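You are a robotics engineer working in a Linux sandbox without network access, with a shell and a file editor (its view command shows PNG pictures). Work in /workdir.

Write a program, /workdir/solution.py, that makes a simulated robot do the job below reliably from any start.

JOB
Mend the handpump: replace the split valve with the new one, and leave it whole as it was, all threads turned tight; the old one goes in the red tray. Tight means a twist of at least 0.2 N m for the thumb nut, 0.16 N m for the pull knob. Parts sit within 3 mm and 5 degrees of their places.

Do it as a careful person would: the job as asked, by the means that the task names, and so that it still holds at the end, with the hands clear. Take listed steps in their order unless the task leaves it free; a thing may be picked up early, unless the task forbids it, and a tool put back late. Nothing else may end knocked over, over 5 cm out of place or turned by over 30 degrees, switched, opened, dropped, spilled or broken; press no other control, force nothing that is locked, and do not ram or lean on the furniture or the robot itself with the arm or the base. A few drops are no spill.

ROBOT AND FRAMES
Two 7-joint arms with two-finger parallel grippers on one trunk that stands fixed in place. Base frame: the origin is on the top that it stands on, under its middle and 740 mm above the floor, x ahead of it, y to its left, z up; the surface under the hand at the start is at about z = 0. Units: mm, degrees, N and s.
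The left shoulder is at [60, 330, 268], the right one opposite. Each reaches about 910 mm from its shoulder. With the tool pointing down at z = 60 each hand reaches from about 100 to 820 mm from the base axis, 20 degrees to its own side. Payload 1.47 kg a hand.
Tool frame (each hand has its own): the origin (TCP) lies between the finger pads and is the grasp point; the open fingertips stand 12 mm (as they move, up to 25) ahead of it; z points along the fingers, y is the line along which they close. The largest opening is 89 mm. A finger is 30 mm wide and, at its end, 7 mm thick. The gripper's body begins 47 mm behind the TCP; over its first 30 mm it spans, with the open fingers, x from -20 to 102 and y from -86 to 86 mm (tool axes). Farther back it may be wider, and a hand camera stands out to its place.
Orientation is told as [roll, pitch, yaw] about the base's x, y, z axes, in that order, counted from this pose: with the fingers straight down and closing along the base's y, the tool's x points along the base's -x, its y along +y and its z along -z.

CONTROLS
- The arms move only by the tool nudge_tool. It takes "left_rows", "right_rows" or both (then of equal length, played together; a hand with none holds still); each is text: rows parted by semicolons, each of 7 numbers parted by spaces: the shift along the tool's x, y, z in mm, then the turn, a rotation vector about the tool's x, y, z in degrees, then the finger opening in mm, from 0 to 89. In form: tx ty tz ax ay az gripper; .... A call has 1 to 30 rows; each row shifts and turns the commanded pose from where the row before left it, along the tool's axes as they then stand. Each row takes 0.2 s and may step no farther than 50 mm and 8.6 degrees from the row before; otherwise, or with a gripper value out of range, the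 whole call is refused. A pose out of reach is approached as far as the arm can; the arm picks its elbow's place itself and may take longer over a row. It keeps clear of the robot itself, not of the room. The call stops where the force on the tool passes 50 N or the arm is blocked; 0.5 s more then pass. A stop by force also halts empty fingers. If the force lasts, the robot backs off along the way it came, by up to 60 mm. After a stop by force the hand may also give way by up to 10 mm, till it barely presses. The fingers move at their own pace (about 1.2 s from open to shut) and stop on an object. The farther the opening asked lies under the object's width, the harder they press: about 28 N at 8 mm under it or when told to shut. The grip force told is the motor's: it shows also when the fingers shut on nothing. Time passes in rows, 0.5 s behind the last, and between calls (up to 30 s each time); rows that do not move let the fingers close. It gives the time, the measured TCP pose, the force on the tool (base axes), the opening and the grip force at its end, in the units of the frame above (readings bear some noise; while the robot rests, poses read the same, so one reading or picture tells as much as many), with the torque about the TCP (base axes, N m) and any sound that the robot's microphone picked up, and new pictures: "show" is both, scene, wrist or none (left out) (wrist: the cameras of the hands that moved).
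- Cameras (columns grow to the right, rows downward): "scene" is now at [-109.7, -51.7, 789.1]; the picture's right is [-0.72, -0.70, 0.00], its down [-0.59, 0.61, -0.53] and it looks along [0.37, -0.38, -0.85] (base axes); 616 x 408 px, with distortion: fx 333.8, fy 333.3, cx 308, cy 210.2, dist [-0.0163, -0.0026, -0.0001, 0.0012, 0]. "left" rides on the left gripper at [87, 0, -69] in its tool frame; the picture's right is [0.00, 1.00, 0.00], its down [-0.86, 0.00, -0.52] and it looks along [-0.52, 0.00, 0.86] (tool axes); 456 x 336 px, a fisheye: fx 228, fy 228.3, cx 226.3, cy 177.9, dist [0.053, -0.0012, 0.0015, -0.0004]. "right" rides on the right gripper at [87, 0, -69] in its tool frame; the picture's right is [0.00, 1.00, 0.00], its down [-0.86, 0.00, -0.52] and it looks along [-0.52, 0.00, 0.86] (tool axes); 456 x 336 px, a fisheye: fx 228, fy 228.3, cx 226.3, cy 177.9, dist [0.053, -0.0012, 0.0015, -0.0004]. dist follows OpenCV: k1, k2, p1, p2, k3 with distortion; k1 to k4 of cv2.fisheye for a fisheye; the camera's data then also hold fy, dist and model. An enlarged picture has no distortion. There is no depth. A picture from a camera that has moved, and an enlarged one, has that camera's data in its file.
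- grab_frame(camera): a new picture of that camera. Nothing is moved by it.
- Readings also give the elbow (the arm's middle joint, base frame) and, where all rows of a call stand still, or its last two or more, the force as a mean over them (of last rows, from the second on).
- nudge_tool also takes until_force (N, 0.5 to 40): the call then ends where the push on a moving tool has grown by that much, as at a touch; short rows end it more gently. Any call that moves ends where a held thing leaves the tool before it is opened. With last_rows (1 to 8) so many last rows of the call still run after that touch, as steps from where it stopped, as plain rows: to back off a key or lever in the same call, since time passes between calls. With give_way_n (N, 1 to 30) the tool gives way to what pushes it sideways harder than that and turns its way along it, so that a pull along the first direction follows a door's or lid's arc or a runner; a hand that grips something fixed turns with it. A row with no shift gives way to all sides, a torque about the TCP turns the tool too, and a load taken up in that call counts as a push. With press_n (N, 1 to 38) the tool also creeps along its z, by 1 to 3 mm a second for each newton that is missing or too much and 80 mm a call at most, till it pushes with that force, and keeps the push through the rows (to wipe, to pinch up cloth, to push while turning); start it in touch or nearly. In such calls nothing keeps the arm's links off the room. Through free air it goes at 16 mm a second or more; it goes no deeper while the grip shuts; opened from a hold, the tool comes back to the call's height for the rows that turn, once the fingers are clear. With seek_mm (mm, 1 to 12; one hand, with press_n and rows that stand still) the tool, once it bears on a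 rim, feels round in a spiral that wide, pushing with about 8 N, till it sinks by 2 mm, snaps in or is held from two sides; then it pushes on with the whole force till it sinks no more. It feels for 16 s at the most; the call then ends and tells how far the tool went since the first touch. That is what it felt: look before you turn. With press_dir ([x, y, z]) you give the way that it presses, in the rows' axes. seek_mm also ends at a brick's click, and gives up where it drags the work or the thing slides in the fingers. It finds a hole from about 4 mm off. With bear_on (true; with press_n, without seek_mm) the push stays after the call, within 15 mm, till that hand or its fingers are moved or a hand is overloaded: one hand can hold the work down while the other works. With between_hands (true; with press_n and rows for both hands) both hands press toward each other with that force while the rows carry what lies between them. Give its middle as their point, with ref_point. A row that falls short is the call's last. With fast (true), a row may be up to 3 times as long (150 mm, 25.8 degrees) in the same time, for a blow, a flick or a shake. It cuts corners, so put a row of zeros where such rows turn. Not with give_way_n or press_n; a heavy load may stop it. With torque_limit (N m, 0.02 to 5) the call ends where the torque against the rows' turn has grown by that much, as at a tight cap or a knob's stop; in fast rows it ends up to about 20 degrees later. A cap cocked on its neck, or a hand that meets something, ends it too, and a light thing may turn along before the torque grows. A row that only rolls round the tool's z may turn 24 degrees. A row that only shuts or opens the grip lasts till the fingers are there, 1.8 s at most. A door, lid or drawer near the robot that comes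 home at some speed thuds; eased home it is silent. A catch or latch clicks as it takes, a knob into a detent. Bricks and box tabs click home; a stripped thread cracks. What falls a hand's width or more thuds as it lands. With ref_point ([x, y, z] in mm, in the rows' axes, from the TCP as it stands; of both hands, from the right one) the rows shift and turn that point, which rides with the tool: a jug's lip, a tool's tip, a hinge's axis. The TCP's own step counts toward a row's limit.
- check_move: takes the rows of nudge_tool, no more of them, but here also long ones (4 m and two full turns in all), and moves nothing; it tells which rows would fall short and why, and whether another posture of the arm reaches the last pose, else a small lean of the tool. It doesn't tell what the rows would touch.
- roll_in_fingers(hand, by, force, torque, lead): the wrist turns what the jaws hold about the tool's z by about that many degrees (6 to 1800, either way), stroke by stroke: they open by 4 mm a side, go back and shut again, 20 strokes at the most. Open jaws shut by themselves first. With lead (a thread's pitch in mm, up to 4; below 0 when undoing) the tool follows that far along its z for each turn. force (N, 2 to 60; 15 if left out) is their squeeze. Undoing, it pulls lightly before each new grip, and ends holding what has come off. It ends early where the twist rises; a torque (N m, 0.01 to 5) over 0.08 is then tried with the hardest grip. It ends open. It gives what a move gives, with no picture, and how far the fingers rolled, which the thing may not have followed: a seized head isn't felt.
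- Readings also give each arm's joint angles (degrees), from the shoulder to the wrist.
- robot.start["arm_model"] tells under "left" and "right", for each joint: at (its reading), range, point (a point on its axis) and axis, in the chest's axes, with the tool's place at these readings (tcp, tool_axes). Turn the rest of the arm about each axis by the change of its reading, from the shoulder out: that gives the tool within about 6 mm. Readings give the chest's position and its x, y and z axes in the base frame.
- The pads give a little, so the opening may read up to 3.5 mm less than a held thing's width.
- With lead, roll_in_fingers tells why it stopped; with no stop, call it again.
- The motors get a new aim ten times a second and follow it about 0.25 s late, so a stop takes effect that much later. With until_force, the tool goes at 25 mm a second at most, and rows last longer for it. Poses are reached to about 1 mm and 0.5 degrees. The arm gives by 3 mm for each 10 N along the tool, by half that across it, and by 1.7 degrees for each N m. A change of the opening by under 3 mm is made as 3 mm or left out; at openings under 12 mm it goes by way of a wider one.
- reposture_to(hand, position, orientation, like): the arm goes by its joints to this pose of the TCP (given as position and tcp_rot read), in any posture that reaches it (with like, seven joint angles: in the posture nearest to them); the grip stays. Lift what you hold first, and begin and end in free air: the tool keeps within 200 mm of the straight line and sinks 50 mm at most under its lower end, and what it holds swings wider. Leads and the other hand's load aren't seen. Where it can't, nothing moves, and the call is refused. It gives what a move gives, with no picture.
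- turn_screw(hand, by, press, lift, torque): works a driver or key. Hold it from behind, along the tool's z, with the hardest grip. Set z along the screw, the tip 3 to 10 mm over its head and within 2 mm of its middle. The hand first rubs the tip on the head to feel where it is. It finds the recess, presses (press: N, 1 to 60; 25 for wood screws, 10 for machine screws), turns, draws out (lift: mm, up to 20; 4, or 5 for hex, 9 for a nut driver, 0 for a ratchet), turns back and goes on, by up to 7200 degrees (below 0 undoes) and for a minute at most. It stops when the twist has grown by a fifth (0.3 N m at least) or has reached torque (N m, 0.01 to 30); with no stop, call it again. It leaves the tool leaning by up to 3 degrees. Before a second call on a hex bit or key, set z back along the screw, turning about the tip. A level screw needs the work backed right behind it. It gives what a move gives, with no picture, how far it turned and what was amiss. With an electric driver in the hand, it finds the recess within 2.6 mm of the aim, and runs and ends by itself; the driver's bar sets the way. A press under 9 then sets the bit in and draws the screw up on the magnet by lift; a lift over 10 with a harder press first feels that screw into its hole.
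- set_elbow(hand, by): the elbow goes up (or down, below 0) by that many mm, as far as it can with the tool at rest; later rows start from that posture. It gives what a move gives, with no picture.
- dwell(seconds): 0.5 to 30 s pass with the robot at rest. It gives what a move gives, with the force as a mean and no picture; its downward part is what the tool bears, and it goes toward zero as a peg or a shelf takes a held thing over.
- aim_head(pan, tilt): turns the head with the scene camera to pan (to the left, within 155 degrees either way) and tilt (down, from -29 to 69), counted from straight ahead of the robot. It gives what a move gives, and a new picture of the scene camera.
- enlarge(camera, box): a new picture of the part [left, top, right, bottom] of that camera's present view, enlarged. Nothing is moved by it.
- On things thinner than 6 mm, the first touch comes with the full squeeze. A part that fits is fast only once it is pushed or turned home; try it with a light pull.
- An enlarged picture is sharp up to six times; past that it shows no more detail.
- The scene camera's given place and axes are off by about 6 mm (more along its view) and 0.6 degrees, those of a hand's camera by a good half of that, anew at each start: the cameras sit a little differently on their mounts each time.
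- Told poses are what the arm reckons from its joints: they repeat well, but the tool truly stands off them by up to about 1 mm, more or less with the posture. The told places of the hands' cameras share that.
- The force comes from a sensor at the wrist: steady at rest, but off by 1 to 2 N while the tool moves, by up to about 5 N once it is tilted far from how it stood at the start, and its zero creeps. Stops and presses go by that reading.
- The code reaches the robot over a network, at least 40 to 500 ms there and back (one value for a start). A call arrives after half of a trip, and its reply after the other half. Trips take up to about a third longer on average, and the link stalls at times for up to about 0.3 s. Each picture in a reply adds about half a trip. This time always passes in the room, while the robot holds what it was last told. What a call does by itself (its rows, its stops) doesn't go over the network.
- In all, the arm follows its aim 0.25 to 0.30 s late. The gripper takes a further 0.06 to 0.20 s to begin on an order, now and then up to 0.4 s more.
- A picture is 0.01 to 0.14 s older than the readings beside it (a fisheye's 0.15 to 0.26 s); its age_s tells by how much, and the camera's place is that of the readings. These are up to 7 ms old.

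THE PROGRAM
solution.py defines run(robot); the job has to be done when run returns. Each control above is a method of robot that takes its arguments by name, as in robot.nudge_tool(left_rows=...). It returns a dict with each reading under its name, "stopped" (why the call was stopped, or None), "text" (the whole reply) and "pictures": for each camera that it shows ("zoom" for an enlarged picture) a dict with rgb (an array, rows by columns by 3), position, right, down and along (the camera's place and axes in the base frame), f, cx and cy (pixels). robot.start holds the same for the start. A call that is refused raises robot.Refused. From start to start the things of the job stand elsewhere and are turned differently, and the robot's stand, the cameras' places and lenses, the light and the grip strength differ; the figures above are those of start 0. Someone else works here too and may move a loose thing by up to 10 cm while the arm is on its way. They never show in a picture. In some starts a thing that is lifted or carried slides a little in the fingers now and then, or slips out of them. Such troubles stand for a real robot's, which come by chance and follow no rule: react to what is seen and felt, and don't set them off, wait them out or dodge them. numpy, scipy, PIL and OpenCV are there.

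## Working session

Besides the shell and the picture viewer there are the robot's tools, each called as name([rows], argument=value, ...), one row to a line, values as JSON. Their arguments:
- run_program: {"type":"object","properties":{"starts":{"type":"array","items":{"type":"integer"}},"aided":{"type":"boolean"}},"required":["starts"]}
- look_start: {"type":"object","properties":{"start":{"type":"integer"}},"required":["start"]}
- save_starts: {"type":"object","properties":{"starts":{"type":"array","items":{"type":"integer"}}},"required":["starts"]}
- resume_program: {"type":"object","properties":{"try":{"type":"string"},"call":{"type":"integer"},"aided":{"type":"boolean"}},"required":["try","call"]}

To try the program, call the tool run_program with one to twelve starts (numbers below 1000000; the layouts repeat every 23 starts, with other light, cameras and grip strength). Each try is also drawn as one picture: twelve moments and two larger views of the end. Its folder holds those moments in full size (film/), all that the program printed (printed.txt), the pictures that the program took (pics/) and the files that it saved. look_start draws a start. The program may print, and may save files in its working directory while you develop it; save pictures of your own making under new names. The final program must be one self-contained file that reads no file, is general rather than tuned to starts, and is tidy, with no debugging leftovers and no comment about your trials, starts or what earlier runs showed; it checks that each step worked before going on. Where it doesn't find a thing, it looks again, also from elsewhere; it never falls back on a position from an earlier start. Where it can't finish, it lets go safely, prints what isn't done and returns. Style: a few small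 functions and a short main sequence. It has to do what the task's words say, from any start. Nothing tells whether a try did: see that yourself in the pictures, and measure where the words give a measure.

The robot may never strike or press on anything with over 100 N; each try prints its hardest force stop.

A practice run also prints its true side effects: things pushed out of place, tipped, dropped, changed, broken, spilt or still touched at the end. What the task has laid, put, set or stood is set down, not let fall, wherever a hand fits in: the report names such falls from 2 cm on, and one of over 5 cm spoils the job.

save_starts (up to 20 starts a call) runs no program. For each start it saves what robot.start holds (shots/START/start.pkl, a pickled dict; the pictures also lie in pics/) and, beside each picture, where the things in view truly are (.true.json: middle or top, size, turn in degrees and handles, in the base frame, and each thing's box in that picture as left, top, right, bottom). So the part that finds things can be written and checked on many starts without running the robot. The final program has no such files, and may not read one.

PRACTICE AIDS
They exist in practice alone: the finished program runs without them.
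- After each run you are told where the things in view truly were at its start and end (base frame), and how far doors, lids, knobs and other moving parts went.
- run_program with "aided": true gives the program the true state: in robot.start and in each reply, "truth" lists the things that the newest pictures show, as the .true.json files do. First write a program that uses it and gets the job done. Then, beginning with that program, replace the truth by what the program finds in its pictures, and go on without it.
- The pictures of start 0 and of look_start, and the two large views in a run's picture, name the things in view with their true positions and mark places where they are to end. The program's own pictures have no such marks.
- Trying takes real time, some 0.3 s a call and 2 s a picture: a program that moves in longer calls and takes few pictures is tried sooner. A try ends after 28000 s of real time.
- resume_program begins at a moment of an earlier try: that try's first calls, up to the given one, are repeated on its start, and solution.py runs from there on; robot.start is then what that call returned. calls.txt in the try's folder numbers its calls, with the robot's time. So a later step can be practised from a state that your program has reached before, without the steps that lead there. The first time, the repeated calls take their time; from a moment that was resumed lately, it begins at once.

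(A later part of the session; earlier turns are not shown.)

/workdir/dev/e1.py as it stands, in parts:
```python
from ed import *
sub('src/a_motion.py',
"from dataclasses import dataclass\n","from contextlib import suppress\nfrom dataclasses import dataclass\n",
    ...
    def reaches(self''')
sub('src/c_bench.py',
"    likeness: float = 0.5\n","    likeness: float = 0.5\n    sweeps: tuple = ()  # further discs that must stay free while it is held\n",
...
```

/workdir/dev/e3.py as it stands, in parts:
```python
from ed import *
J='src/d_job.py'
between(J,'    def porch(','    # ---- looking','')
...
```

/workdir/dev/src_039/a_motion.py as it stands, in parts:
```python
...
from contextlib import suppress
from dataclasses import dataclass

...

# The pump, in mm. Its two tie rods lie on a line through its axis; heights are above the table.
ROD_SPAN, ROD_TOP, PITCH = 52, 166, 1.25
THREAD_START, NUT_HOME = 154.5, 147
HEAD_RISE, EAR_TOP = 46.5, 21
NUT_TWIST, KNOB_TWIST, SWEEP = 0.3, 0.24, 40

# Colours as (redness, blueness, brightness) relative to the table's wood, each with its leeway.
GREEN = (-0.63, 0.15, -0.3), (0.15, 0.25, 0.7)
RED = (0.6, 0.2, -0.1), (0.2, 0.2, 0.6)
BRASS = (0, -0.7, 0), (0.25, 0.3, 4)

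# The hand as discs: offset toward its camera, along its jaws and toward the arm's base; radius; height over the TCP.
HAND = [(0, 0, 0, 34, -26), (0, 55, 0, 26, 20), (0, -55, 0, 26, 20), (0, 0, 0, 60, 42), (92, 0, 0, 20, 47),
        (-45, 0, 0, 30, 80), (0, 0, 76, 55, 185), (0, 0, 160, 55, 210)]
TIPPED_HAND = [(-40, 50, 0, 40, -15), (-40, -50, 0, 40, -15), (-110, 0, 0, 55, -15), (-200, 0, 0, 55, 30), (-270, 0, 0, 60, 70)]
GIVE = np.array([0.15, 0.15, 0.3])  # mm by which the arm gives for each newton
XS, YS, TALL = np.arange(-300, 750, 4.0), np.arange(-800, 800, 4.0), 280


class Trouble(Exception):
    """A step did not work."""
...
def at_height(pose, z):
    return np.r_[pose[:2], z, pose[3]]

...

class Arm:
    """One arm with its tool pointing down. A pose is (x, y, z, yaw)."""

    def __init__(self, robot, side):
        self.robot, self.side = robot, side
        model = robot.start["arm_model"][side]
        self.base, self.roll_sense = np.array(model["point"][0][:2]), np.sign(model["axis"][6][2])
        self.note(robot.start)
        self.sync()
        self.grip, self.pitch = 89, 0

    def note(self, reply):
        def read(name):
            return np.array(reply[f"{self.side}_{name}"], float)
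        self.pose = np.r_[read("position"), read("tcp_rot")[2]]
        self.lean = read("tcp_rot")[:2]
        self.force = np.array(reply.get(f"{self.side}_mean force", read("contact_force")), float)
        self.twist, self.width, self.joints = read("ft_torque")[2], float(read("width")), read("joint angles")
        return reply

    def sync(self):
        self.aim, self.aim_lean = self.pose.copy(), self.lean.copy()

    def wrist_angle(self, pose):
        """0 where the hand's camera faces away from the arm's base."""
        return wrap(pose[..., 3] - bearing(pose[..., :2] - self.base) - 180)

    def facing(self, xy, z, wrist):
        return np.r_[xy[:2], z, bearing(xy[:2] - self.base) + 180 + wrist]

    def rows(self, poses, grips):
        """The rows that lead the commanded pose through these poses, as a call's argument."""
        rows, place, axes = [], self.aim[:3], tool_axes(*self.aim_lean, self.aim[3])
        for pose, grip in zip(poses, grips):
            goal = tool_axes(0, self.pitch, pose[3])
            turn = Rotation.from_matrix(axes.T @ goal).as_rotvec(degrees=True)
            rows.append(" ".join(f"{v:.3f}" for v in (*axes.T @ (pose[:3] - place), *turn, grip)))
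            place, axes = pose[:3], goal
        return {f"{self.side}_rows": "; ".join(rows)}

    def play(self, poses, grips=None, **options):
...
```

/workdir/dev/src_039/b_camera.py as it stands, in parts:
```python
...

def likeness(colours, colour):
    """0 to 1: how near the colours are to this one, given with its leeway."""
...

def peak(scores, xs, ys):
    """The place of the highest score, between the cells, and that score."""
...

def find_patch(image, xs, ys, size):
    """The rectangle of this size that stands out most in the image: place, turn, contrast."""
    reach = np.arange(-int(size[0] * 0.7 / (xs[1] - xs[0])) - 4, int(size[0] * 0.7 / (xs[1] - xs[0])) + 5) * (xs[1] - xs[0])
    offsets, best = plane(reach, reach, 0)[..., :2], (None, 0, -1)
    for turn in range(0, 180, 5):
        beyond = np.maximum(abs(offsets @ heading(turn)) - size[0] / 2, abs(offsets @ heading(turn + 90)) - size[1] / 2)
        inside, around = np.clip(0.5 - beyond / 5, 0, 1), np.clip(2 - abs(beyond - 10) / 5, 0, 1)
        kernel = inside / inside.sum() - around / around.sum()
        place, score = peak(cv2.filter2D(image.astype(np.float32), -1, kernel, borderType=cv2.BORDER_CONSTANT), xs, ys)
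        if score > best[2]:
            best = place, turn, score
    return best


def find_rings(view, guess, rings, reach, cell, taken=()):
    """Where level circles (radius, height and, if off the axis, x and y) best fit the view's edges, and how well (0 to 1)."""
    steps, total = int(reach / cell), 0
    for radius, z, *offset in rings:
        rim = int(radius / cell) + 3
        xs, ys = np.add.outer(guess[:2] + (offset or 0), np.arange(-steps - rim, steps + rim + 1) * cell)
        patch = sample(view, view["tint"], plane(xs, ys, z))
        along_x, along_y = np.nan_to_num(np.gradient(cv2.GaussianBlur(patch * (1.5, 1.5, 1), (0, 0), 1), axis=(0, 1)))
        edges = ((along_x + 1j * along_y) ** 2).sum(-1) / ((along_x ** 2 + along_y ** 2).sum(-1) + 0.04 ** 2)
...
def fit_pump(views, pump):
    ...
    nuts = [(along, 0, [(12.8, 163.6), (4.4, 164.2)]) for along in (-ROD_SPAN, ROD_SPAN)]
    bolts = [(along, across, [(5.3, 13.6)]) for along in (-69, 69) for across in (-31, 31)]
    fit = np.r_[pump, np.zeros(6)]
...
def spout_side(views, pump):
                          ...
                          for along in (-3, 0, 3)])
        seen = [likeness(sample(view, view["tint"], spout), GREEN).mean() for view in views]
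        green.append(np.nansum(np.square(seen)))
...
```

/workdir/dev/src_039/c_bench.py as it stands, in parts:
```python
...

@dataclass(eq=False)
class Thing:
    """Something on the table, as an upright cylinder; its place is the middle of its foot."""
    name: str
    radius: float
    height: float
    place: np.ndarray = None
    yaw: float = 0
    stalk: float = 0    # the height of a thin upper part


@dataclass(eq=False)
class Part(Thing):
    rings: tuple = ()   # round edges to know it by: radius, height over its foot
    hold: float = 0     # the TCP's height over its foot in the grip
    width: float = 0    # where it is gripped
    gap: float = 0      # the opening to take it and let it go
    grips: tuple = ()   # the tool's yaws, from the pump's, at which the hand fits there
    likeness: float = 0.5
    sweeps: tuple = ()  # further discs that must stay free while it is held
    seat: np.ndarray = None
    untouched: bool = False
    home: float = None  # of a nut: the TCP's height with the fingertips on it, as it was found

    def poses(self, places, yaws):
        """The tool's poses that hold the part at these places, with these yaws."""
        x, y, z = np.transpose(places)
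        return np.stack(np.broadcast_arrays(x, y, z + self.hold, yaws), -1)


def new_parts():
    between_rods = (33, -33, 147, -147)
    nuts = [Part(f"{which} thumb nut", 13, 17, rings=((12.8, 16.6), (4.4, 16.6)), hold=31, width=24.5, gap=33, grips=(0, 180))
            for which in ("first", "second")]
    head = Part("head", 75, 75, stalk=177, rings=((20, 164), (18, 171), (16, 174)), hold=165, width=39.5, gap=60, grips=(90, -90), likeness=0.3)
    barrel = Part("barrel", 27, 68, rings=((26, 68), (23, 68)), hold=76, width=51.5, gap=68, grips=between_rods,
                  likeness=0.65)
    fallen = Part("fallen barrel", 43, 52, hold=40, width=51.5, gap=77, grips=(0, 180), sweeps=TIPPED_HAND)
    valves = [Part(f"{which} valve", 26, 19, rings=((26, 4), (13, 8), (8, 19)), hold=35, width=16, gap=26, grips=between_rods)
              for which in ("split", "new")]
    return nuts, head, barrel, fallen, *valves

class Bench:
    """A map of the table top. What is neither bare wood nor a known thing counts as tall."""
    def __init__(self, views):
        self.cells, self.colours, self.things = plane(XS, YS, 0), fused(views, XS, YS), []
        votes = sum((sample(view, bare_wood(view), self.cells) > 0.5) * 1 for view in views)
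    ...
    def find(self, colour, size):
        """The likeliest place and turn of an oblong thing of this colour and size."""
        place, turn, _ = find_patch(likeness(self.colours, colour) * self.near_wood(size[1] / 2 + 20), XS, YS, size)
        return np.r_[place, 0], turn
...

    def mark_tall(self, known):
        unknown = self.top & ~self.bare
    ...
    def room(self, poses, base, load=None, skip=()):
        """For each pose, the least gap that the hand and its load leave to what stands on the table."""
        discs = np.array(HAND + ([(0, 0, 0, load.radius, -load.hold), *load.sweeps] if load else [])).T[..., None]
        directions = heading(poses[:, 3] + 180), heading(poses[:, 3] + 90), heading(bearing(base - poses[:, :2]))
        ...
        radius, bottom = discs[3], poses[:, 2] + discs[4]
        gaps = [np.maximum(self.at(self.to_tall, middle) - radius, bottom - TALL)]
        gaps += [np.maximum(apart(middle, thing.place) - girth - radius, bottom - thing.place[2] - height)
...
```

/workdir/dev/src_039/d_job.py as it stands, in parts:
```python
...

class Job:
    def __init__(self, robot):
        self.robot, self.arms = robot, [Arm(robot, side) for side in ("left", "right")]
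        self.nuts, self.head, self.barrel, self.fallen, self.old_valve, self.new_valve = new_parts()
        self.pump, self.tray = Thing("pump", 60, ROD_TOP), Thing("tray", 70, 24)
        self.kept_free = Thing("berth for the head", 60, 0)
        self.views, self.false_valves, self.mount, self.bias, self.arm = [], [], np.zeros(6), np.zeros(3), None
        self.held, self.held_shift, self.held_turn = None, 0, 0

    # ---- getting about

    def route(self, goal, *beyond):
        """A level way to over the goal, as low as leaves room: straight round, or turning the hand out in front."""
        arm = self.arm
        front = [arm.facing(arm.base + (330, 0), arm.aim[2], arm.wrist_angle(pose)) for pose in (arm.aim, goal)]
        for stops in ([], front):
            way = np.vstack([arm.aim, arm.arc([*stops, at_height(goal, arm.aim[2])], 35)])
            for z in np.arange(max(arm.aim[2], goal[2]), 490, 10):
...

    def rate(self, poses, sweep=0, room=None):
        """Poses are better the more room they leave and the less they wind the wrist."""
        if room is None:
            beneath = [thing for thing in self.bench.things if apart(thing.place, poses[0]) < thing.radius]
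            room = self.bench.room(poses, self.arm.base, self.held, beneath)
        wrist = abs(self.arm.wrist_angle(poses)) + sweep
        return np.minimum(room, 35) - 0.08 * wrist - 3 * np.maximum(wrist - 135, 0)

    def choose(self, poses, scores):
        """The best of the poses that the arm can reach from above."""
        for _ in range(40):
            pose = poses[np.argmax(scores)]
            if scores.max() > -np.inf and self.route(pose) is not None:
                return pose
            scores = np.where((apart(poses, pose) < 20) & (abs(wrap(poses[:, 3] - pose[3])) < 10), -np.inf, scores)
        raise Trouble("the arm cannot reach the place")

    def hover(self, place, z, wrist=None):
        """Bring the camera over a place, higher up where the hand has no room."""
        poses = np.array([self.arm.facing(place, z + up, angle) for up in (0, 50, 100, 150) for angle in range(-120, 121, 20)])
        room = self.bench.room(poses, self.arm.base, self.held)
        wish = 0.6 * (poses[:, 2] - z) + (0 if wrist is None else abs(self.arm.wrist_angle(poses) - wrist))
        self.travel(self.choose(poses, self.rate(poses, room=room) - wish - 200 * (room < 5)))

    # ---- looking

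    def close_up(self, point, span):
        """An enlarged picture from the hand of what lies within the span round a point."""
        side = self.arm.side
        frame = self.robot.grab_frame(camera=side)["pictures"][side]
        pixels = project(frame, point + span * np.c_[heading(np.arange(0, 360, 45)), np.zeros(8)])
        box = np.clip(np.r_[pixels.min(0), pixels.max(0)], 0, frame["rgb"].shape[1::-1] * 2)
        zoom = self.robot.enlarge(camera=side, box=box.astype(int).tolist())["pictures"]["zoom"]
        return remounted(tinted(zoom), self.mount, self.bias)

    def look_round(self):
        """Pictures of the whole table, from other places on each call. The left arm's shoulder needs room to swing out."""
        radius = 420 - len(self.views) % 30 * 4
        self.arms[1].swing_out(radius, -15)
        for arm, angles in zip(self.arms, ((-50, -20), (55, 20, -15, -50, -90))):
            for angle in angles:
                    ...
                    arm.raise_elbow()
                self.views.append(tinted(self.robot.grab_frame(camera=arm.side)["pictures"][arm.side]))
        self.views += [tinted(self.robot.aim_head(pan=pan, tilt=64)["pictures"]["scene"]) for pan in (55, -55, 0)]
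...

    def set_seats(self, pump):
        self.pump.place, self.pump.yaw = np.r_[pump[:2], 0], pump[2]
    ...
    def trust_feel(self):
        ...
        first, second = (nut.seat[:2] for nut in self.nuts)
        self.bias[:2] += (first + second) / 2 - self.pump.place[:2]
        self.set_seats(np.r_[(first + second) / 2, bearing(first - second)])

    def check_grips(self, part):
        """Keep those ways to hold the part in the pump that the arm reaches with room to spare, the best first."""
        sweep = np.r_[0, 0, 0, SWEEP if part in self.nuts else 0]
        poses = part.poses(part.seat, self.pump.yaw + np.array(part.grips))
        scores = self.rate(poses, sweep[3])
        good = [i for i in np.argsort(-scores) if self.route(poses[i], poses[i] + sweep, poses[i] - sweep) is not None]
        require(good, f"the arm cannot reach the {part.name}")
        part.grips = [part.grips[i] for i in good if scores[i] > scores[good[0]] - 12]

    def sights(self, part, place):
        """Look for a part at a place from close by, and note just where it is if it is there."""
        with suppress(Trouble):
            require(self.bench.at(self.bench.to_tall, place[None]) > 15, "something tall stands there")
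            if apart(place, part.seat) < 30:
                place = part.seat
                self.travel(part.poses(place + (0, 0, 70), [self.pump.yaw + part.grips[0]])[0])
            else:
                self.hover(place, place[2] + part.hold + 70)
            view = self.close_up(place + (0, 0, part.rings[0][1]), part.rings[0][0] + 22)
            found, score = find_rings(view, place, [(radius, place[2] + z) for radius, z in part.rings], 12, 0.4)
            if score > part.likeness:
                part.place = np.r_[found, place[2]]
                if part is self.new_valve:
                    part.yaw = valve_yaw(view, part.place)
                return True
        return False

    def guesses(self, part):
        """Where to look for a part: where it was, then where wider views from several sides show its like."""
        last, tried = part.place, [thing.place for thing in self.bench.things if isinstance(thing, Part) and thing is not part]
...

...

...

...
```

```bash
cd /workdir && cat > dev/e20.py <<'E'
from ed import *
A,B,C,D='src/a_motion.py','src/b_camera.py','src/c_bench.py','src/d_job.py'
between(A,"# The pump, in mm.","class Trouble",'''# The pump, in mm. Its two tie rods lie on a line through its axis; heights are above the table.
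ROD_SPAN, ROD_TOP, PITCH = 52, 166, 1.25
THREAD_START, NUT_HOME = 154.5, 147
HEAD_RISE, EAR_TOP = 46.5, 21
FOOT_BOLTS = [(along, across) for along in (-69, 69) for across in (-31, 31)]
NUT_TWIST, KNOB_TWIST = 0.3, 0.24

# A pose of the tool is (x, y, z, yaw, tilt). The tilt is about the line of the jaws; above 0 it lifts the camera's side.
UP, TURN, TILT = np.eye(5)[2:]
LEAN = -15  # the tilt that keeps the wrist out where the work is close to the arm's base

# The hand as discs: offset toward its camera, along its jaws and toward the arm's base; radius; height over the TCP.
HAND = [(0, 0, 0, 34, -26), (0, 55, 0, 26, 20), (0, -55, 0, 26, 20), (0, 0, 0, 60, 42), (92, 0, 0, 20, 47),
        (-45, 0, 0, 30, 80), (0, 0, 0, 45, 130), (0, 0, 76, 55, 185), (0, 0, 160, 55, 210)]
GIVE = np.array([0.15, 0.15, 0.3])  # mm by which the arm gives for each newton
SHUNNED = 250  # an arm does not get this close to the other's base
XS, YS, TALL = np.arange(-300, 750, 4.0), np.arange(-800, 800, 4.0), 280


''')
sub(A,"np.r_[pose[:2], z, pose[3]]","np.r_[pose[:2], z, pose[3:]]")
between(A,"class Arm:",None,'''class Arm:
    """One arm with its hand and the camera on it."""

    def __init__(self, robot, side):
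        self.robot, self.side = robot, side
        model = robot.start["arm_model"][side]
        self.base, self.roll_sense = np.array(model["point"][0][:2]), np.sign(model["axis"][6][2])
        self.other_base = self.base * (1, -1)
        self.mount, self.bias, self.grip = np.zeros(6), np.zeros(3), 89
        self.note(robot.start)
        self.sync()

    def note(self, reply):
        """Take in the readings. Tilts go in steps of 3 degrees, so that their scatter does not build up."""
        def read(name):
            return np.array(reply[f"{self.side}_{name}"], float)
        self.lean = read("tcp_rot")[:2]
        self.pose = np.r_[read("position"), read("tcp_rot")[2], 3 * round(self.lean[1] / 3)]
        self.force = np.array(reply.get(f"{self.side}_mean force", read("contact_force")), float)
        self.twist, self.width, self.joints = read("ft_torque")[2], float(read("width")), read("joint angles")
        return reply

    def sync(self):
        self.aim, self.aim_lean = self.pose.copy(), self.lean.copy()

    def wrist_angle(self, pose):
        """0 where the hand's camera faces away from the arm's base."""
        return wrap(pose[..., 3] - bearing(pose[..., :2] - self.base) - 180)

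    def wrist_place(self, pose):
        return pose[..., :2] + 247 * np.sin(np.radians(pose[..., 4:])) * heading(pose[..., 3])

    def stretch(self, pose):
        """How far the wrist is from the shoulder. Under 115 mm, the elbow would swing down over the table."""
        return np.hypot(apart(self.wrist_place(pose), self.base) - 76, pose[..., 2] + 247 * np.cos(np.radians(pose[..., 4])) - 268)

    def facing(self, xy, z, wrist):
        return np.r_[xy[:2], z, bearing(xy[:2] - self.base) + 180 + wrist, 0]

    def rows(self, poses, grips):
        """The rows that lead the commanded pose through these poses, as a call's argument."""
        rows, place, axes = [], self.aim[:3], tool_axes(*self.aim_lean, self.aim[3])
        for pose, grip in zip(poses, grips):
            goal = tool_axes(0, pose[4], pose[3])
            turn = Rotation.from_matrix(axes.T @ goal).as_rotvec(degrees=True)
            rows.append(" ".join(f"{v:.3f}" for v in (*axes.T @ (pose[:3] - place), *turn, grip)))
            place, axes = pose[:3], goal
        return {f"{self.side}_rows": "; ".join(rows)}

    def play(self, poses, grips=None, **options):
        """Run through the poses; tells whether a touch or twist asked for in the options ended it."""
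        poses = np.array(poses, float)
        grips = np.broadcast_to(self.grip if grips is None else grips, len(poses))
        for i in range(0, len(poses), 30):
            part = poses[i:i + 30]
            reply = self.note(self.robot.nudge_tool(**self.rows(part, grips[i:i + 30]), **options))
            self.aim, self.aim_lean, self.grip = part[-1].copy(), np.r_[0, part[-1, 4]], grips[i:i + 30][-1]
            if reply["stopped"] or "out of reach" in reply["text"] or np.linalg.norm(self.pose[:3] - self.aim[:3]) > 8:
                self.sync()
                why = reply["stopped"] or "out of reach"
                upset = any(words in why for words in ("left the tool", "blocked", "out of reach"))
                require(options and not upset, f"the arm was stopped: {why}")
                return True
        return False

    def line(self, goal, step):
        """Poses along a straight line, which starts and ends gently."""
        change = goal - self.aim
        change[3] = wrap(change[3])
        return self.aim + np.outer(eased(max(np.linalg.norm(change[:3]) / step, np.hypot(*change[3:]) / 8)), change)

    def arc(self, stops, step):
        """Poses that lead round the arm's base through the stops, the wrist staying within its range."""
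        polar = np.array([[apart(pose, self.base), bearing(pose[:2] - self.base), pose[2], self.wrist_angle(pose), pose[4]]
                          for pose in (self.aim, *stops)])
        roll = self.joints[6] * self.roll_sense
        polar[0, 3] = roll + wrap(polar[0, 3] - roll)
        legs = []
        for start, change in zip(polar, np.diff(polar, axis=0)):
            length = np.linalg.norm([change[0], np.radians(change[1]) * (start[0] + max(change[0], 0)), change[2]])
            legs.append(start + np.outer(eased(max(length / step, np.hypot(change[1] + change[3], change[4]) / 8)), change))
        radius, angle, z, wrist, tilt = np.vstack(legs).T
        return np.c_[self.base + radius[:, None] * heading(angle), z, angle + 180 + wrist, tilt]

    def fly(self, poses):
        """Run through free air, where the readings tell how far the commanded pose has drifted."""
        self.play(poses)
        self.aim[:3] += 0.5 * (self.pose[:3] - self.aim[:3])
        self.aim[3] += 0.5 * wrap(self.pose[3] - self.aim[3])
        self.aim_lean = 0.5 * (self.aim_lean + self.lean)

    def swing_out(self, radius, angle):
        if self.aim[2] < 400:
            self.level(400)
        self.fly(self.arc([self.facing(self.base + radius * heading(angle), 430, 0)], 45))

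    def level(self, z, step=30):
        self.fly(self.line(at_height(self.aim, z), step))

    def centre(self, goal):
        for _ in range(4):
            self.fly(self.line(goal, 15))
            if apart(self.pose, goal) < 0.35:
                break

    def feel(self, goal, force, step=1.5):
        """Go straight toward the goal; tells whether something stopped the tool, twice in the same place."""
        touch = np.inf
        while self.play(self.line(goal, step), until_force=force):
            if np.linalg.norm(self.pose[:3] - touch) < 0.6:
                return True
            touch = self.pose[:3]
        return False

    def seek(self):
        """Feel round for the hole that the held thing has missed."""
        self.note(self.robot.nudge_tool(**self.rows([self.aim] * 3, [self.grip] * 3), press_n=8, seek_mm=4))
        self.sync()

    def jaws(self, opening):
        self.play([self.aim] * 2, [self.grip, opening])

    def bears(self):
        """The steady downward pull on the tool."""
        self.play([self.aim] * 3)
        return -self.force[2]

    def raise_elbow(self):
        self.note(self.robot.set_elbow(hand=self.side, by=200))

    def tuck_elbow(self):
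        """Close to its base the arm gets low only with the elbow swung to its left."""
        if self.joints[2] > -10:
            like = self.joints + (self.joints[2] + 30) * np.array([0.6, 0, -1, 0, -1, 0, 0.6])
            self.note(self.robot.reposture_to(hand=self.side, position=self.aim[:3].tolist(), like=like.tolist(),
                                              orientation=[0, float(self.aim[4]), float(wrap(self.aim[3]))]))

    def reaches(self, poses):
        return "every row is in reach" in self.robot.check_move(**self.rows(poses, [self.grip] * len(poses)))["text"]

    def frame(self):
        return self.robot.grab_frame(camera=self.side)["pictures"][self.side]

    def close_up(self, point, span):
        """An enlarged picture of what lies within the span round a point."""
        frame = self.frame()
        pixels = project(frame, point + span * np.c_[heading(np.arange(0, 360, 45)), np.zeros(8)])
        box = np.clip(np.r_[pixels.min(0), pixels.max(0)], 0, frame["rgb"].shape[1::-1] * 2)
        zoom = self.robot.enlarge(camera=self.side, box=box.astype(int).tolist())["pictures"]["zoom"]
        return remounted(tinted(zoom), self.mount, self.bias)
''')

between(B,"def likeness(","def peak(",'''def greenness(colours):
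    return np.exp(-0.5 * (((colours - (-0.63, 0.15, -0.3)) / (0.15, 0.25, 0.7)) ** 2).sum(-1))


def redness(colours):
    return np.exp(-0.5 * (((colours - (0.6, 0.2, -0.1)) / (0.2, 0.2, 0.6)) ** 2).sum(-1))


def brassiness(colours):
    """Brass is yellower than the wood, in its gleam as in its shade."""
    red, blue = colours[..., 0], colours[..., 1]
    return np.clip((-red - blue - 0.15) / 0.2, 0, 1) * (blue < 0.05) * (red > -0.42)


def brass_map(views):
    """For each cell of the table, the share of the views that show brass there."""
    votes = np.array([brassiness(sample(view, view["tint"], plane(XS, YS, 10))) for view in views])
    return ndimage.gaussian_filter(np.nansum(votes, 0) / np.maximum(np.isfinite(votes).sum(0), 3), 2)


''')
between(B,"def find_patch(","def find_rings(",'''def find_patch(image, xs, ys, size):
    """The rectangle of this size that stands out most in the image: place, turn of its first side, contrast."""
    half = np.array(size) / 2 / (xs[1] - xs[0])
    reach = np.arange(-int(np.hypot(*half)) - 5, int(np.hypot(*half)) + 6)
    offsets, best = plane(reach, reach, 0)[..., :2], (None, 0, -1)
    for turn in range(0, 180, 5):
        beyond = np.maximum(abs(offsets @ heading(turn)) - half[0], abs(offsets @ heading(turn + 90)) - half[1])
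        inside, around = np.clip(0.5 - 0.8 * beyond, 0, 1), np.clip(2 - 0.8 * abs(beyond - 2.5), 0, 1)
        kernel = inside / inside.sum() - around / around.sum()
        place, score = peak(cv2.filter2D(image.astype(np.float32), -1, kernel, borderType=cv2.BORDER_CONSTANT), xs, ys)
        if score > best[2]:
            best = place, turn, score
    return best


def hub_side(view, place, yaw):
    """The yaw of a lying nut's axis, counted toward its hub."""
    ends = place + np.multiply.outer((1, -1), np.outer(np.arange(6, 12, 0.5), np.r_[heading(yaw), 0])) + (0, 0, 13)
    return yaw + 180 * np.argmax(np.nansum(brassiness(sample(view, view["tint"], ends)), 1))


''')
sub(B,"bolts = [(along, across, [(5.3, 13.6)]) for along in (-69, 69) for across in (-31, 31)]","bolts = [(along, across, [(5.3, 13.6)]) for along, across in FOOT_BOLTS]",
 'likeness(sample(view, view["tint"], spout), GREEN).mean()','greenness(sample(view, view["tint"], spout)).mean()')

between(C,"@dataclass(eq=False)\nclass Part","class Bench",'''@dataclass(eq=False)
class Part(Thing):
    hold: float = 0     # the TCP's height over its foot in the grip
    width: float = 0    # where it is gripped
    gap: float = 0      # the opening to take it and let it go
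    rings: tuple = ()   # round edges to know it by: radius, height over its foot
    likeness: float = 0.5
    ways: tuple = ()    # ways to hold it in the pump, the plainest first, each as the three that follow
    grips: tuple = ()   # the tool's yaws, from the pump's, at which the hand fits there
    tilt: float = 0
    sweep: float = 0    # how far a nut is turned to either side of that yaw
    fallen: Thing = None    # the same part lying on its side
    size: tuple = ()    # of a lying part: along its axis and across it
    seat: np.ndarray = None
    untouched: bool = False
    home: float = None  # of a nut: the TCP's height with the fingertips on it, as it was found

    def poses(self, places, yaws, tilt):
        """The tool's poses that hold the part at these places, with these yaws; a tilted finger has a lower corner."""
        x, y, z = np.transpose(places)
        return np.stack(np.broadcast_arrays(x, y, z + self.hold + 0.2 * abs(tilt), yaws, tilt), -1)


def new_parts():
    between_rods = [((33, -33, 147, -147), tilt, 0) for tilt in (0, -9)]
    beside_knob = [((0, 180), 0, 40), ((28, -28, 152, -152), 0, 13)]
    fallen_nut = Part("fallen nut", 16, 26, hold=28, width=24.5, gap=38, grips=(0,), tilt=LEAN, size=(13, 26))
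    fallen_barrel = Part("fallen barrel", 43, 52, hold=35, width=51.5, gap=77, grips=(0, 180), tilt=LEAN, size=(70, 52))
    nuts = [Part(f"{which} thumb nut", 13, 17, hold=31, width=24.5, gap=33, rings=((12.8, 16.6), (4.4, 16.6)),
                 ways=beside_knob, fallen=fallen_nut) for which in ("first", "second")]
    head = Part("head", 75, 75, stalk=177, hold=165, width=39.5, gap=60, rings=((20, 164), (18, 171), (16, 174)),
                likeness=0.3, ways=[((90, -90), 0, 0)])
    barrel = Part("barrel", 27, 68, hold=76, width=51.5, gap=68, rings=((26, 68), (23, 68)), likeness=0.65,
                  ways=between_rods, fallen=fallen_barrel)
    valves = [Part(f"{which} valve", 26, 19, hold=35, width=16, gap=26, rings=((26, 4), (13, 8), (8, 19)), ways=between_rods)
              for which in ("split", "new")]
    return nuts, head, barrel, *valves


''')
sub(C,"self.cells, self.colours, self.things = plane(XS, YS, 0), fused(views, XS, YS), []",
 "self.cells, self.colours, self.brass, self.things = plane(XS, YS, 0), fused(views, XS, YS), brass_map(views), []",
 "find_patch(likeness(self.colours, colour) *","find_patch(colour(self.colours) *",
 "    def mark_tall(self",'''    def find_brass(self, views, ruled_out):
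        """The likeliest place where brass has come to lie since the map was made, if any."""
        scores = brass_map(views) * self.near_wood(60) * (self.to_tall > 15) * (ndimage.maximum_filter(self.brass, 7) < 0.12)
        for place, radius in ruled_out:
            scores[apart(self.cells, place) < radius] = 0
        place, score = peak(ndimage.gaussian_filter(scores, 1), XS, YS)
        return np.r_[place, 0] if score > 0.14 else None

    def mark_tall(self''')
between(C,"        discs = np.array(HAND","        gaps = [np.max",'''        out, side, back, radius, up = np.array(HAND + ([(0, 0, 0, load.radius, -load.hold)] if load else [])).T[..., None]
        sin, cos = np.sin(np.radians(poses[:, 4])), np.cos(np.radians(poses[:, 4]))
        offsets = out * cos - up * sin, side, back
        directions = heading(poses[:, 3] + 180), heading(poses[:, 3] + 90), heading(bearing(base - poses[:, :2]))
        middle = poses[:, :2] + sum(offset[..., None] * direction for offset, direction in zip(offsets, directions))
        bottom = poses[:, 2] + up * cos + out * sin - radius * abs(sin)
''')
E
cd dev && python3 e20.py && echo ok
```

```text
ok
```

```bash
cd /workdir && cat > dev/e21.py <<'E'
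from ed import *
A,B,C,D='src/a_motion.py','src/b_camera.py','src/c_bench.py','src/d_job.py'
sub(A,"SHUNNED = 250","SHUNNED = 245")
sub(C,'''    fallen: Thing = None    # the same part lying on its side
    size: tuple = ()    # of a lying part: along its axis and across it
''','''    fallen: Thing = None    # the same part lying on its side
    upright: Thing = None   # and the other way round
    size: tuple = ()    # of a lying part: along its axis and across it
''','''    def poses(self''','''    def __post_init__(self):
        if self.fallen:
            self.fallen = replace(self.fallen, upright=self)

    def poses(self''')
sub(A,"from dataclasses import dataclass","from dataclasses import dataclass, replace")
between(D,"class Job:","    # ---- getting about",'''class Job:
    def __init__(self, robot):
        self.robot, self.arms = robot, [Arm(robot, side) for side in ("left", "right")]
        self.nuts, self.head, self.barrel, self.old_valve, self.new_valve = new_parts()
        self.pump, self.tray = Thing("pump", 60, ROD_TOP), Thing("tray", 70, 24)
        self.kept_free = Thing("berth for the head", 60, 0)
        self.views, self.false_leads = [], []
        self.arm = self.worker = self.helper = None
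        self.held, self.held_shift, self.held_turn, self.held_tilt = None, 0, 0, 0

''')
between(D,"    def rate(self","    def look_round",'''    def rate(self, poses, sweep=0, room=None):
        """Poses are better the more room they leave and the less they wind the wrist or fold the arm."""
        if room is None:
            beneath = [thing for thing in self.bench.things if apart(thing.place, poses[0]) < thing.radius]
            room = self.bench.room(poses, self.arm.base, self.held, beneath)
        wrist, fold = abs(self.arm.wrist_angle(poses)) + sweep, np.maximum(135 - self.arm.stretch(poses), 0)
        return np.where(fold > 20, -np.inf, np.minimum(room, 35) - 0.08 * wrist - 3 * np.maximum(wrist - 135, 0) - fold)

    def choose(self, poses, scores):
        """The best of the poses that the arm can reach from above."""
        for _ in range(40):
            pose = poses[np.argmax(scores)]
            if scores.max() > -np.inf and self.route(pose) is not None:
                return pose
            scores = np.where((abs(poses - pose) < (18, 18, 18, 10, 3)).all(1), -np.inf, scores)
        raise Trouble("the arm cannot reach the place")

    def hover(self, place, z, wrist=None, back=0):
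        """Bring the hand over a place, or so far back from it; higher up where it has no room."""
        poses = np.array([self.arm.facing(place, z + up, angle) for up in (0, 50, 100, 150) for angle in range(-120, 121, 20)])
        poses[:, :2] += back * heading(poses[:, 3])
        room = self.bench.room(poses, self.arm.base, self.held)
        wish = 0.6 * (poses[:, 2] - z) + (0 if wrist is None else abs(self.arm.wrist_angle(poses) - wrist))
        self.travel(self.choose(poses, self.rate(poses, room=room) - wish - 200 * (room < 5)))

    def rest(self, arm):
        """Swing an arm out to its side, as far as its shoulder, which bulges to its right, stays clear."""
        angles = np.linspace(bearing(arm.pose[:2] - arm.base), 90 * np.sign(arm.base[1]), 12)
        clear = self.bench.at(self.bench.to_tall, arm.base + 100 * heading(angles - 90)) > 75
        arm.swing_out(360, angles[max(np.argmin(np.r_[clear, False]) - 1, 0)])
        arm.raise_elbow()

    def use(self, arm):
        if arm is not self.arm:
            self.rest(self.arm)
            self.arm = arm

    # ---- looking

''')
between(D,"                self.views.append(tinted(self.robot.grab","    def set_seats",'''                self.views.append(tinted(arm.frame()))
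        self.views += [tinted(self.robot.aim_head(pan=pan, tilt=64)["pictures"]["scene"]) for pan in (55, -55, 0)]

    def survey(self):
        """Map the table, pick the arm that has the most room, and measure the pump and the new valve with it."""
        self.look_round()
        bench = self.bench = Bench(self.views[-20:])
        self.pump.place, self.pump.yaw = bench.find(greenness, (165, 88))
        self.tray.place, self.tray.yaw = bench.find(redness, TRAY)
        posts = [(0, 0), *(arm.base for arm in self.arms)]
        ruled_out = [(place, 65) for place in (self.pump.place, *posts)] + [(place, 40) for place in self.false_leads[-2:]]
        self.new_valve.place = bench.find_valve(self.pump.place, ruled_out)
        bench.things = [self.pump, self.tray, self.new_valve]
        bench.mark_tall([(self.pump.place, 110), (self.tray.place, 90), (self.new_valve.place, 45), *((post, 100) for post in posts)])
        self.worker, self.helper = sorted(self.arms, key=lambda arm: min(apart(thing.place, arm.base) for thing in bench.things))
        self.arm = self.worker
        self.rest(self.helper)
        self.measure_pump()
        if not self.finds(self.new_valve):
            self.false_leads.append(self.new_valve.place)
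            raise Trouble("the new valve is not seen")
        self.kept_free.place = np.r_[self.berth(self.head, 0)[:2], 0]
        bench.things.append(self.kept_free)

    def measure_pump(self):
        arm = self.arm
        arm.mount, views = np.zeros(6), []
        for wrist in (-100, 0, 100):
            self.hover(self.pump.place, 270, wrist)
            views.append(arm.close_up(self.pump.place + (0, 0, 160), 85))
        pump, arm.mount = fit_pump(views, np.r_[self.pump.place[:2], self.pump.yaw])
        pump[2] = spout_side([remounted(view, arm.mount) for view in views], pump)
        self.set_seats(pump)
        for part in (*self.nuts, self.head, self.barrel, self.old_valve, self.new_valve):
            self.check_grips(part)
        for part in (*self.nuts, self.head, self.barrel, self.old_valve):
            part.place = np.r_[part.seat[:2], NUT_HOME if part in self.nuts else part.seat[2]]
            part.yaw, part.untouched = pump[2], True
            self.bench.things.append(part)

''')
sub(A,"NUT_TWIST, KNOB_TWIST = 0.3, 0.24\n","NUT_TWIST, KNOB_TWIST = 0.3, 0.24\nTRAY = 120, 96\n")
sub(D,"self.bias[:2] +=","self.arm.bias[:2] +=")
between(D,"    def check_grips","    def lift_head",'''    def check_grips(self, part):
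        """Keep those ways to hold the part in the pump that the arm reaches with room to spare, the best first."""
        for grips, part.tilt, part.sweep in part.ways:
            poses, sweep = part.poses(part.seat, self.pump.yaw + np.array(grips), part.tilt), part.sweep * TURN
            scores = self.rate(poses, part.sweep)
            good = [i for i in np.argsort(-scores)
                    if scores[i] > -np.inf and self.route(poses[i], poses[i] + sweep, poses[i] - sweep) is not None]
            if good:
                part.grips = [grips[i] for i in good if scores[i] > scores[good[0]] - 12]
                return
        raise Trouble(f"the arm cannot reach the {part.name}")

    def seat_pose(self, part, z):
        """The best pose to hold the part in the pump, with its foot at this height."""
        return part.poses(np.r_[part.seat[:2], z], self.pump.yaw + part.grips[0], part.tilt)

    def sights(self, part, place):
        """Look for a part at a place from close by, and note just where it is if it is there."""
        with suppress(Trouble):
            if apart(place, part.seat) < 30:
                place = part.seat
                self.travel(self.seat_pose(part, place[2] + 70))
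            else:
                require(self.bench.at(self.bench.to_tall, place[None]) > 15, "something tall stands there")
                require(apart(place, self.arm.other_base) > SHUNNED, "the other arm is in the way")
                self.hover(place, place[2] + part.hold + 70)
            view = self.arm.close_up(place + (0, 0, part.rings[0][1]), part.rings[0][0] + 22)
            found, score = find_rings(view, place, [(radius, place[2] + z) for radius, z in part.rings], 12, 0.4)
            if score > part.likeness:
                part.place = np.r_[found, place[2]]
                if part is self.new_valve:
                    part.yaw = valve_yaw(view, part.place)
                return True
        return False

    def other_parts(self, part):
        return [thing for thing in self.bench.things if isinstance(thing, Part) and thing is not part]

    def guesses(self, part):
        """Where to look for a part: where it was, then where wider views from several sides show its like."""
        last, pump = part.place, np.r_[self.pump.place[:2], self.pump.yaw]
        tried = [thing.place for thing in self.other_parts(part)] + [on_pump(pump, *bolt) for bolt in FOOT_BOLTS]
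        yield last
        for wrist in (0, 100, -100):
            with suppress(Trouble):
                self.hover(last, 340, wrist)
                view = self.arm.close_up(np.r_[last[:2], part.rings[0][1]], 170)
                place, score = find_rings(view, last, part.rings, 150, 1.2, tried)
                if score > 0.6 * part.likeness:
                    tried.append(place)
                    yield np.r_[place, 0]

    def finds(self, part):
        return any(self.sights(part, place) for place in self.guesses(part))

    def locate(self, thing, colour, size, back=0):
        """Look for an oblong thing by its colour, round where it was, till it is seen from above; gives that view."""
        for wrist in (None, None, 90, None, -90, None):
            self.hover(thing.place, 260, wrist, back)
            view = self.arm.close_up(thing.place, 1.6 * max(size))
            xs, ys = np.add.outer(thing.place[:2], np.arange(-50, 51) * max(size) / 30)
            place, yaw, contrast = find_patch(np.nan_to_num(colour(sample(view, view["tint"], plane(xs, ys, 20)))), xs, ys, size)
            near = apart(place, thing.place) < 5 + max(size) / 8
            if contrast > 0.25:
                thing.place, thing.yaw = np.r_[place, 0], yaw
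                if near:
                    return view
        raise Trouble(f"the {thing.name} is not seen")

    # ---- taking and leaving parts

    def grips_it(self, part):
        return abs(self.arm.width - part.width) < 3.5

    def take(self, part):
        self.use(self.worker)
        self.arm.jaws(part.gap + 12)
        if not part.untouched and not self.finds(part):
            self.recover(part)
        part.untouched = False
        self.pick_up(part)

    def pick_up(self, part):
        in_pump = not part.upright and apart(part.place, part.seat) < 8
        if in_pump and part in self.nuts:
            self.unscrew(part)
        elif in_pump:
            self.grasp(part, self.seat_pose(part, part.seat[2]), part.gap)
        else:
            self.grasp(part, self.grip_pose(part), part.gap + 12)
        self.hold(part, part.seat if in_pump else part.place)
        if part is self.head:
            self.lift_head(in_pump)
        else:
            self.arm.level(self.arm.aim[2] + 15, 4)

    def grip_pose(self, part):
        """How to take a part from the table: as it goes into the pump, if that is possible."""
        yaws = np.r_[part.yaw + np.array(part.grips), [] if part.upright else range(0, 360, 20)]
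        poses = np.vstack([part.poses(part.place, yaws, tilt) for tilt in {part.tilt, 0, LEAN}])
        awkward = (poses[:, 4] != part.tilt) | (np.arange(len(poses)) % len(yaws) >= len(part.grips))
        return self.choose(poses, self.rate(poses) - 25 * awkward - 0.3 * abs(poses[:, 4] - part.tilt))

    def grasp(self, part, pose, opening):
        arm = self.arm
        arm.jaws(opening)
        self.travel(pose + 30 * UP)
        arm.centre(pose + 30 * UP)
        arm.feel(pose, 6, 4)
        require(arm.pose[2] < pose[2] + 8, f"the fingers hit something at the {part.name}")
        arm.jaws(part.width - 10)

    def hold(self, part, place):
        """Note how the part at this place sits in the fingers."""
        require(self.grips_it(part), f"the fingers missed the {part.name}")
        pose = self.arm.pose
        self.held, self.held_turn, self.held_tilt = part, pose[3] - part.yaw, pose[4]
        self.held_shift = (place[:2] - pose[:2]) @ heading(pose[3])

    def recover(self, part):
        """Search the whole table for a lost part. What is not there, but was lost at the pump, is felt for in its seat."""
        self.look_round()
        self.rest(self.helper)
        known = [(thing.place, min(thing.radius, 30) + 12) for thing in self.other_parts(part)]
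        place = self.bench.find_brass(self.views[-10:], known + [(lead, 30) for lead in self.false_leads[-2:]])
        if place is None:
            require(apart(part.place, self.pump.place) < 90, f"the {part.name} is not seen")
            part.place = part.seat.copy()
            return
        self.false_leads.append(place)
        self.fetch(part, place)
        self.use(self.worker)
        require(self.finds(part), f"the {part.name} is not seen")

    def fetch(self, part, place):
        """Make a stray part stand upright where the working arm can take it, with the other arm if it lies close to that."""
        if apart(place, self.helper.base) <= SHUNNED:
            self.use(self.helper)
        if not self.sights(part, place):
            require(part.fallen, f"the {part.name} is not seen")
            part, part.place = part.fallen, place
            view = self.locate(part, brassiness, part.size, 75)
            part.upright.place, part.yaw = part.place, hub_side(view, part.place, part.yaw)
        self.false_leads.pop()
        if part.upright or self.arm is self.helper:
            self.pick_up(part)
            self.park(part)

    def stand_up(self, pose):
        """Lower the fallen part, tipped, till it rests steeply on the rim of one end, and let it settle."""
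        arm, part = self.arm, self.held
        self.travel(pose + 30 * UP)
        require(arm.feel(pose - 22 * UP, 3), f"the {part.name} does not touch down")
        self.held, part.upright.place = None, np.r_[arm.pose[:2], 0]
        arm.jaws(part.gap + 12)
        arm.fly(arm.line(arm.aim + np.r_[50 * heading(pose[3]), 100, 0, 0], 20))

''')
between(D,"    def set_down","    # ---- putting the pump",'''    def set_down(self, pose):
        self.travel(pose + 15 * UP)
        require(self.arm.feel(pose - 12 * UP, 4), f"the {self.held.name} does not touch down")
        self.let_go(0)

    def berth(self, part, tilt):
        """A pose that stands the part on bare wood and leaves room for the work to come."""
        bench, arm = self.bench, self.arm
        spots = bench.cells[::3, ::3][bench.to_edge[::3, ::3] > min(part.radius, 35) + 22]
        spots = spots[(spots[:, 0] > 80) & (apart(spots, (0, 0)) > part.radius + 150)]
        for user in (arm, self.worker):
            spots = spots[(abs(apart(spots, user.base) - 410) < 195) & (apart(spots, user.other_base) > SHUNNED + 10)]
        yaws = [self.pump.yaw + part.grips[0]] if part is self.head else range(0, 360, 30)
        poses = np.vstack([part.poses(spots, yaw, tilt) for yaw in yaws])
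        room = bench.room(poses, arm.base, part, [self.kept_free if part is self.head else part.upright])
        require((room > 8).any(), f"there is no room for the {part.name}")
        crowding = sum(np.maximum(part.radius + (115 if part.height > 30 else 80) - apart(poses, thing.place), 0)
                       for thing in (self.pump, self.tray, self.new_valve) if thing is not part)
        crowding += sum(weight * np.maximum(gap - apart(arm.wrist_place(poses), post), 0)
                        for post, gap, weight in ((arm.base, 250, 1), (arm.other_base, 350, 0.5), ((0, 0), 170, 2)))
        scores = self.rate(poses, room=room) + 0.4 * np.minimum(bench.at(bench.to_edge, poses), 80) - 0.6 * crowding
        return self.choose(poses[room > 8], (scores - 0.05 * apart(poses, arm.pose))[room > 8])

    def park(self, part):
        put, tip = (self.stand_up, 66) if part.upright else (self.set_down, 0)
        pose = self.berth(part, self.held_tilt + tip)
        try:
            put(pose)
        except Trouble:
            if self.grips_it(part):
                self.bench.things.append(Thing("something in the way", 40, 30, np.r_[pose[:2], 0]))
            raise

    def discard(self, part):
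        """Lay the held part in the tray, off its middle or with the hand leaning if that is easier to reach."""
        self.locate(self.tray, redness, TRAY)
        tray = np.r_[self.tray.place[:2], self.tray.yaw]
        spots = np.array([np.r_[on_pump(tray, along, across), 4] for along in (0, -20, 20) for across in (0, -9, 9)])
        poses = np.vstack([part.poses(spots, yaw, tilt) for yaw in range(0, 360, 20) for tilt in {self.held_tilt, LEAN}])
        awkward = 2 * np.maximum(SHUNNED + 5 - apart(poses, self.arm.other_base), 0) + abs(poses[:, 4] - self.held_tilt)
        self.set_down(self.choose(poses, self.rate(poses) - 0.5 * apart(poses, tray) - awkward))
        self.locate(self.tray, redness, TRAY)
        require(apart(part.place, self.tray.place) < 40, f"the {part.name} is not in the tray")

''')
sub(D,'''        require(abs(self.held_shift) < 4, f"the {part.name} is held off its middle")
        pose, = part.poses(part.seat, [self.pump.yaw + grip])
''','''        require(abs(self.held_shift) < 4 and self.held_tilt == part.tilt, f"the {part.name} is held askew")
        pose = part.poses(part.seat, self.pump.yaw + grip, part.tilt)
''','''        self.travel(pose + (0, 0, 20, 0))
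        arm.centre(pose + (0, 0, 20, 0))
        arm.feel(pose - (0, 0, 5, 0), force)''','''        self.travel(pose + 20 * UP)
        arm.centre(pose + 20 * UP)
        arm.feel(pose - 5 * UP, force)''',
"ear_holes(self.close_up(","ear_holes(arm.close_up(",
"0, wrap(self.pump.yaw - seen[2])]","0, wrap(self.pump.yaw - seen[2]), 0]",
"275, arm.pose[3]]","275, arm.pose[3:]]",
"345, self.pump.yaw + self.held_turn]","345, self.pump.yaw + self.held_turn, self.held_tilt]",
"arm.play([arm.aim + (0, 0, 0, min(wrap(unwound[3] - arm.aim[3]), 8))])","arm.play([arm.aim + min(wrap(unwound[3] - arm.aim[3]), 8) * TURN])",
'''        arm = self.arm
        over, = nut.poses(np.r_[nut.seat[:2], THREAD_START + 18], [self.pump.yaw + nut.grips[0]])
''','''        arm, over = self.arm, self.seat_pose(nut, THREAD_START + 18)
''',"over - (0, 0, 20, 0)","over - 20 * UP","arm.aim - (0, 0, 1.5, 0)","arm.aim - 1.5 * UP","[arm.aim + (0, 0, 5, 0)]","[arm.aim + 5 * UP]",
'''        arm = self.arm
        start, = nut.poses(np.r_[nut.seat[:2], nut.place[2]], [self.pump.yaw + nut.grips[0] - sense * SWEEP])
        back = start + np.outer(np.linspace(1, 0, 5), (0, 0, 0, wrap(arm.aim[3] - start[3])))
''','''        arm, start = self.arm, self.seat_pose(nut, nut.place[2]) - sense * nut.sweep * TURN
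        back = start + np.outer(np.linspace(wrap(arm.aim[3] - start[3]), 0, 5), TURN)
''','''        angles = sense * np.arange(pace, 2 * SWEEP + 1, pace)
        stopped = arm.play(start + (0, 0, 1.5 * sense, 0) + np.outer(angles, (0, 0, PITCH / 360, 1)), **options)
''','''        angles = np.arange(2 * nut.sweep, 0, -pace)[::-1]
        stopped = arm.play(start + sense * (1.5 * UP + np.outer(angles, TURN + PITCH / 360 * UP)), **options)
''',"for _ in range(50):","for _ in range(2000 // nut.sweep):","self.arm.aim + (0, 0, 5, 0), 5, 1","self.arm.aim + 5 * UP, 5, 1",
"self.arm.aim - (0, 0, 0, 2)","self.arm.aim - 2 * TURN","PITCH * 2 * SWEEP","PITCH * 2 * nut.sweep",
'''        tight = any(self.stroke(nut, -1, 4, torque_limit=0.8 * twist + 0.04) and self.wind(twist, 8) for _ in range(20))
''','''        tight = any(self.stroke(nut, -1, 4, torque_limit=0.8 * twist + 0.04) and self.wind(twist, 8)
                    for _ in range(800 // nut.sweep))
''',"(self.held is not part or put not in","(self.held is not part or self.arm is self.helper or put not in",
"part = self.barrel if part is self.fallen else part","part = part.upright or part",
'''        if arm and arm.pitch:
            arm.level(200, 10)
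            arm.tip(0)
''','',
'''            self.travel(self.arm.facing(self.arm.pose, 430, 0))''','''            self.arm.swing_out(360, bearing(self.arm.pose[:2] - self.arm.base))''')
sub(C,"    sweep: float = 0 ","    sweep: int = 0   ")
E
cd dev && python3 e21.py && cd .. && python3 -m pyflakes <(cat src/*.py) 2>&1 | head; grep -n "(0, 0, [0-9.]*, [0-9.]*)\|self.idle\|self.mount\|self.bias\|SWEEP\|self.fallen\|likeness(" src/*.py | head
python3 - <<'E'
import pickle,numpy as np
L=pickle.load(open('/workdir/dev/layouts.pkl','rb'))
for s in range(23):
    T=L[s]; P=[np.array(T[n]['centre'][:2]) for n in('pump barrel','red tray','new valve')]
    d=[[int(np.linalg.norm(p-b)) for p in P] for b in((60,330),(60,-330))]
    d.sort(key=min); print(s,d,end=' ; ' if s%3<2 else '\n')
E
```

```text
python3.13: No module named pyflakes
src/a_motion.py:82:        self.mount, self.bias, self.grip = np.zeros(6), np.zeros(3), 89
src/a_motion.py:223:        return remounted(tinted(zoom), self.mount, self.bias)
src/c_bench.py:35:        if self.fallen:
src/c_bench.py:36:            self.fallen = replace(self.fallen, upright=self)
0 [[171, 350, 240], [547, 809, 828]] ; 1 [[194, 235, 314], [634, 826, 781]] ; 2 [[379, 167, 296], [323, 502, 450]]
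3 [[304, 481, 559], [372, 350, 468]] ; 4 [[194, 346, 181], [634, 812, 774]] ; 5 [[171, 279, 218], [547, 887, 693]]
6 [[224, 400, 503], [436, 349, 494]] ; 7 [[171, 238, 357], [547, 738, 897]] ; 8 [[194, 335, 265], [634, 833, 871]]
9 [[171, 226, 283], [547, 701, 877]] ; 10 [[194, 438, 217], [634, 904, 821]] ; 11 [[304, 471, 528], [372, 309, 453]]
12 [[379, 151, 214], [323, 524, 453]] ; 13 [[364, 213, 296], [305, 456, 495]] ; 14 [[194, 161, 313], [634, 756, 879]]
15 [[224, 493, 359], [436, 291, 456]] ; 16 [[194, 386, 239], [634, 972, 855]] ; 17 [[153, 304, 160], [507, 401, 566]]
18 [[364, 225, 289], [305, 458, 593]] ; 19 [[224, 461, 366], [436, 493, 340]] ; 20 [[364, 203, 405], [305, 472, 335]]
21 [[379, 208, 171], [323, 517, 501]] ; 22 [[364, 162, 327], [305, 528, 411]] ; 
```

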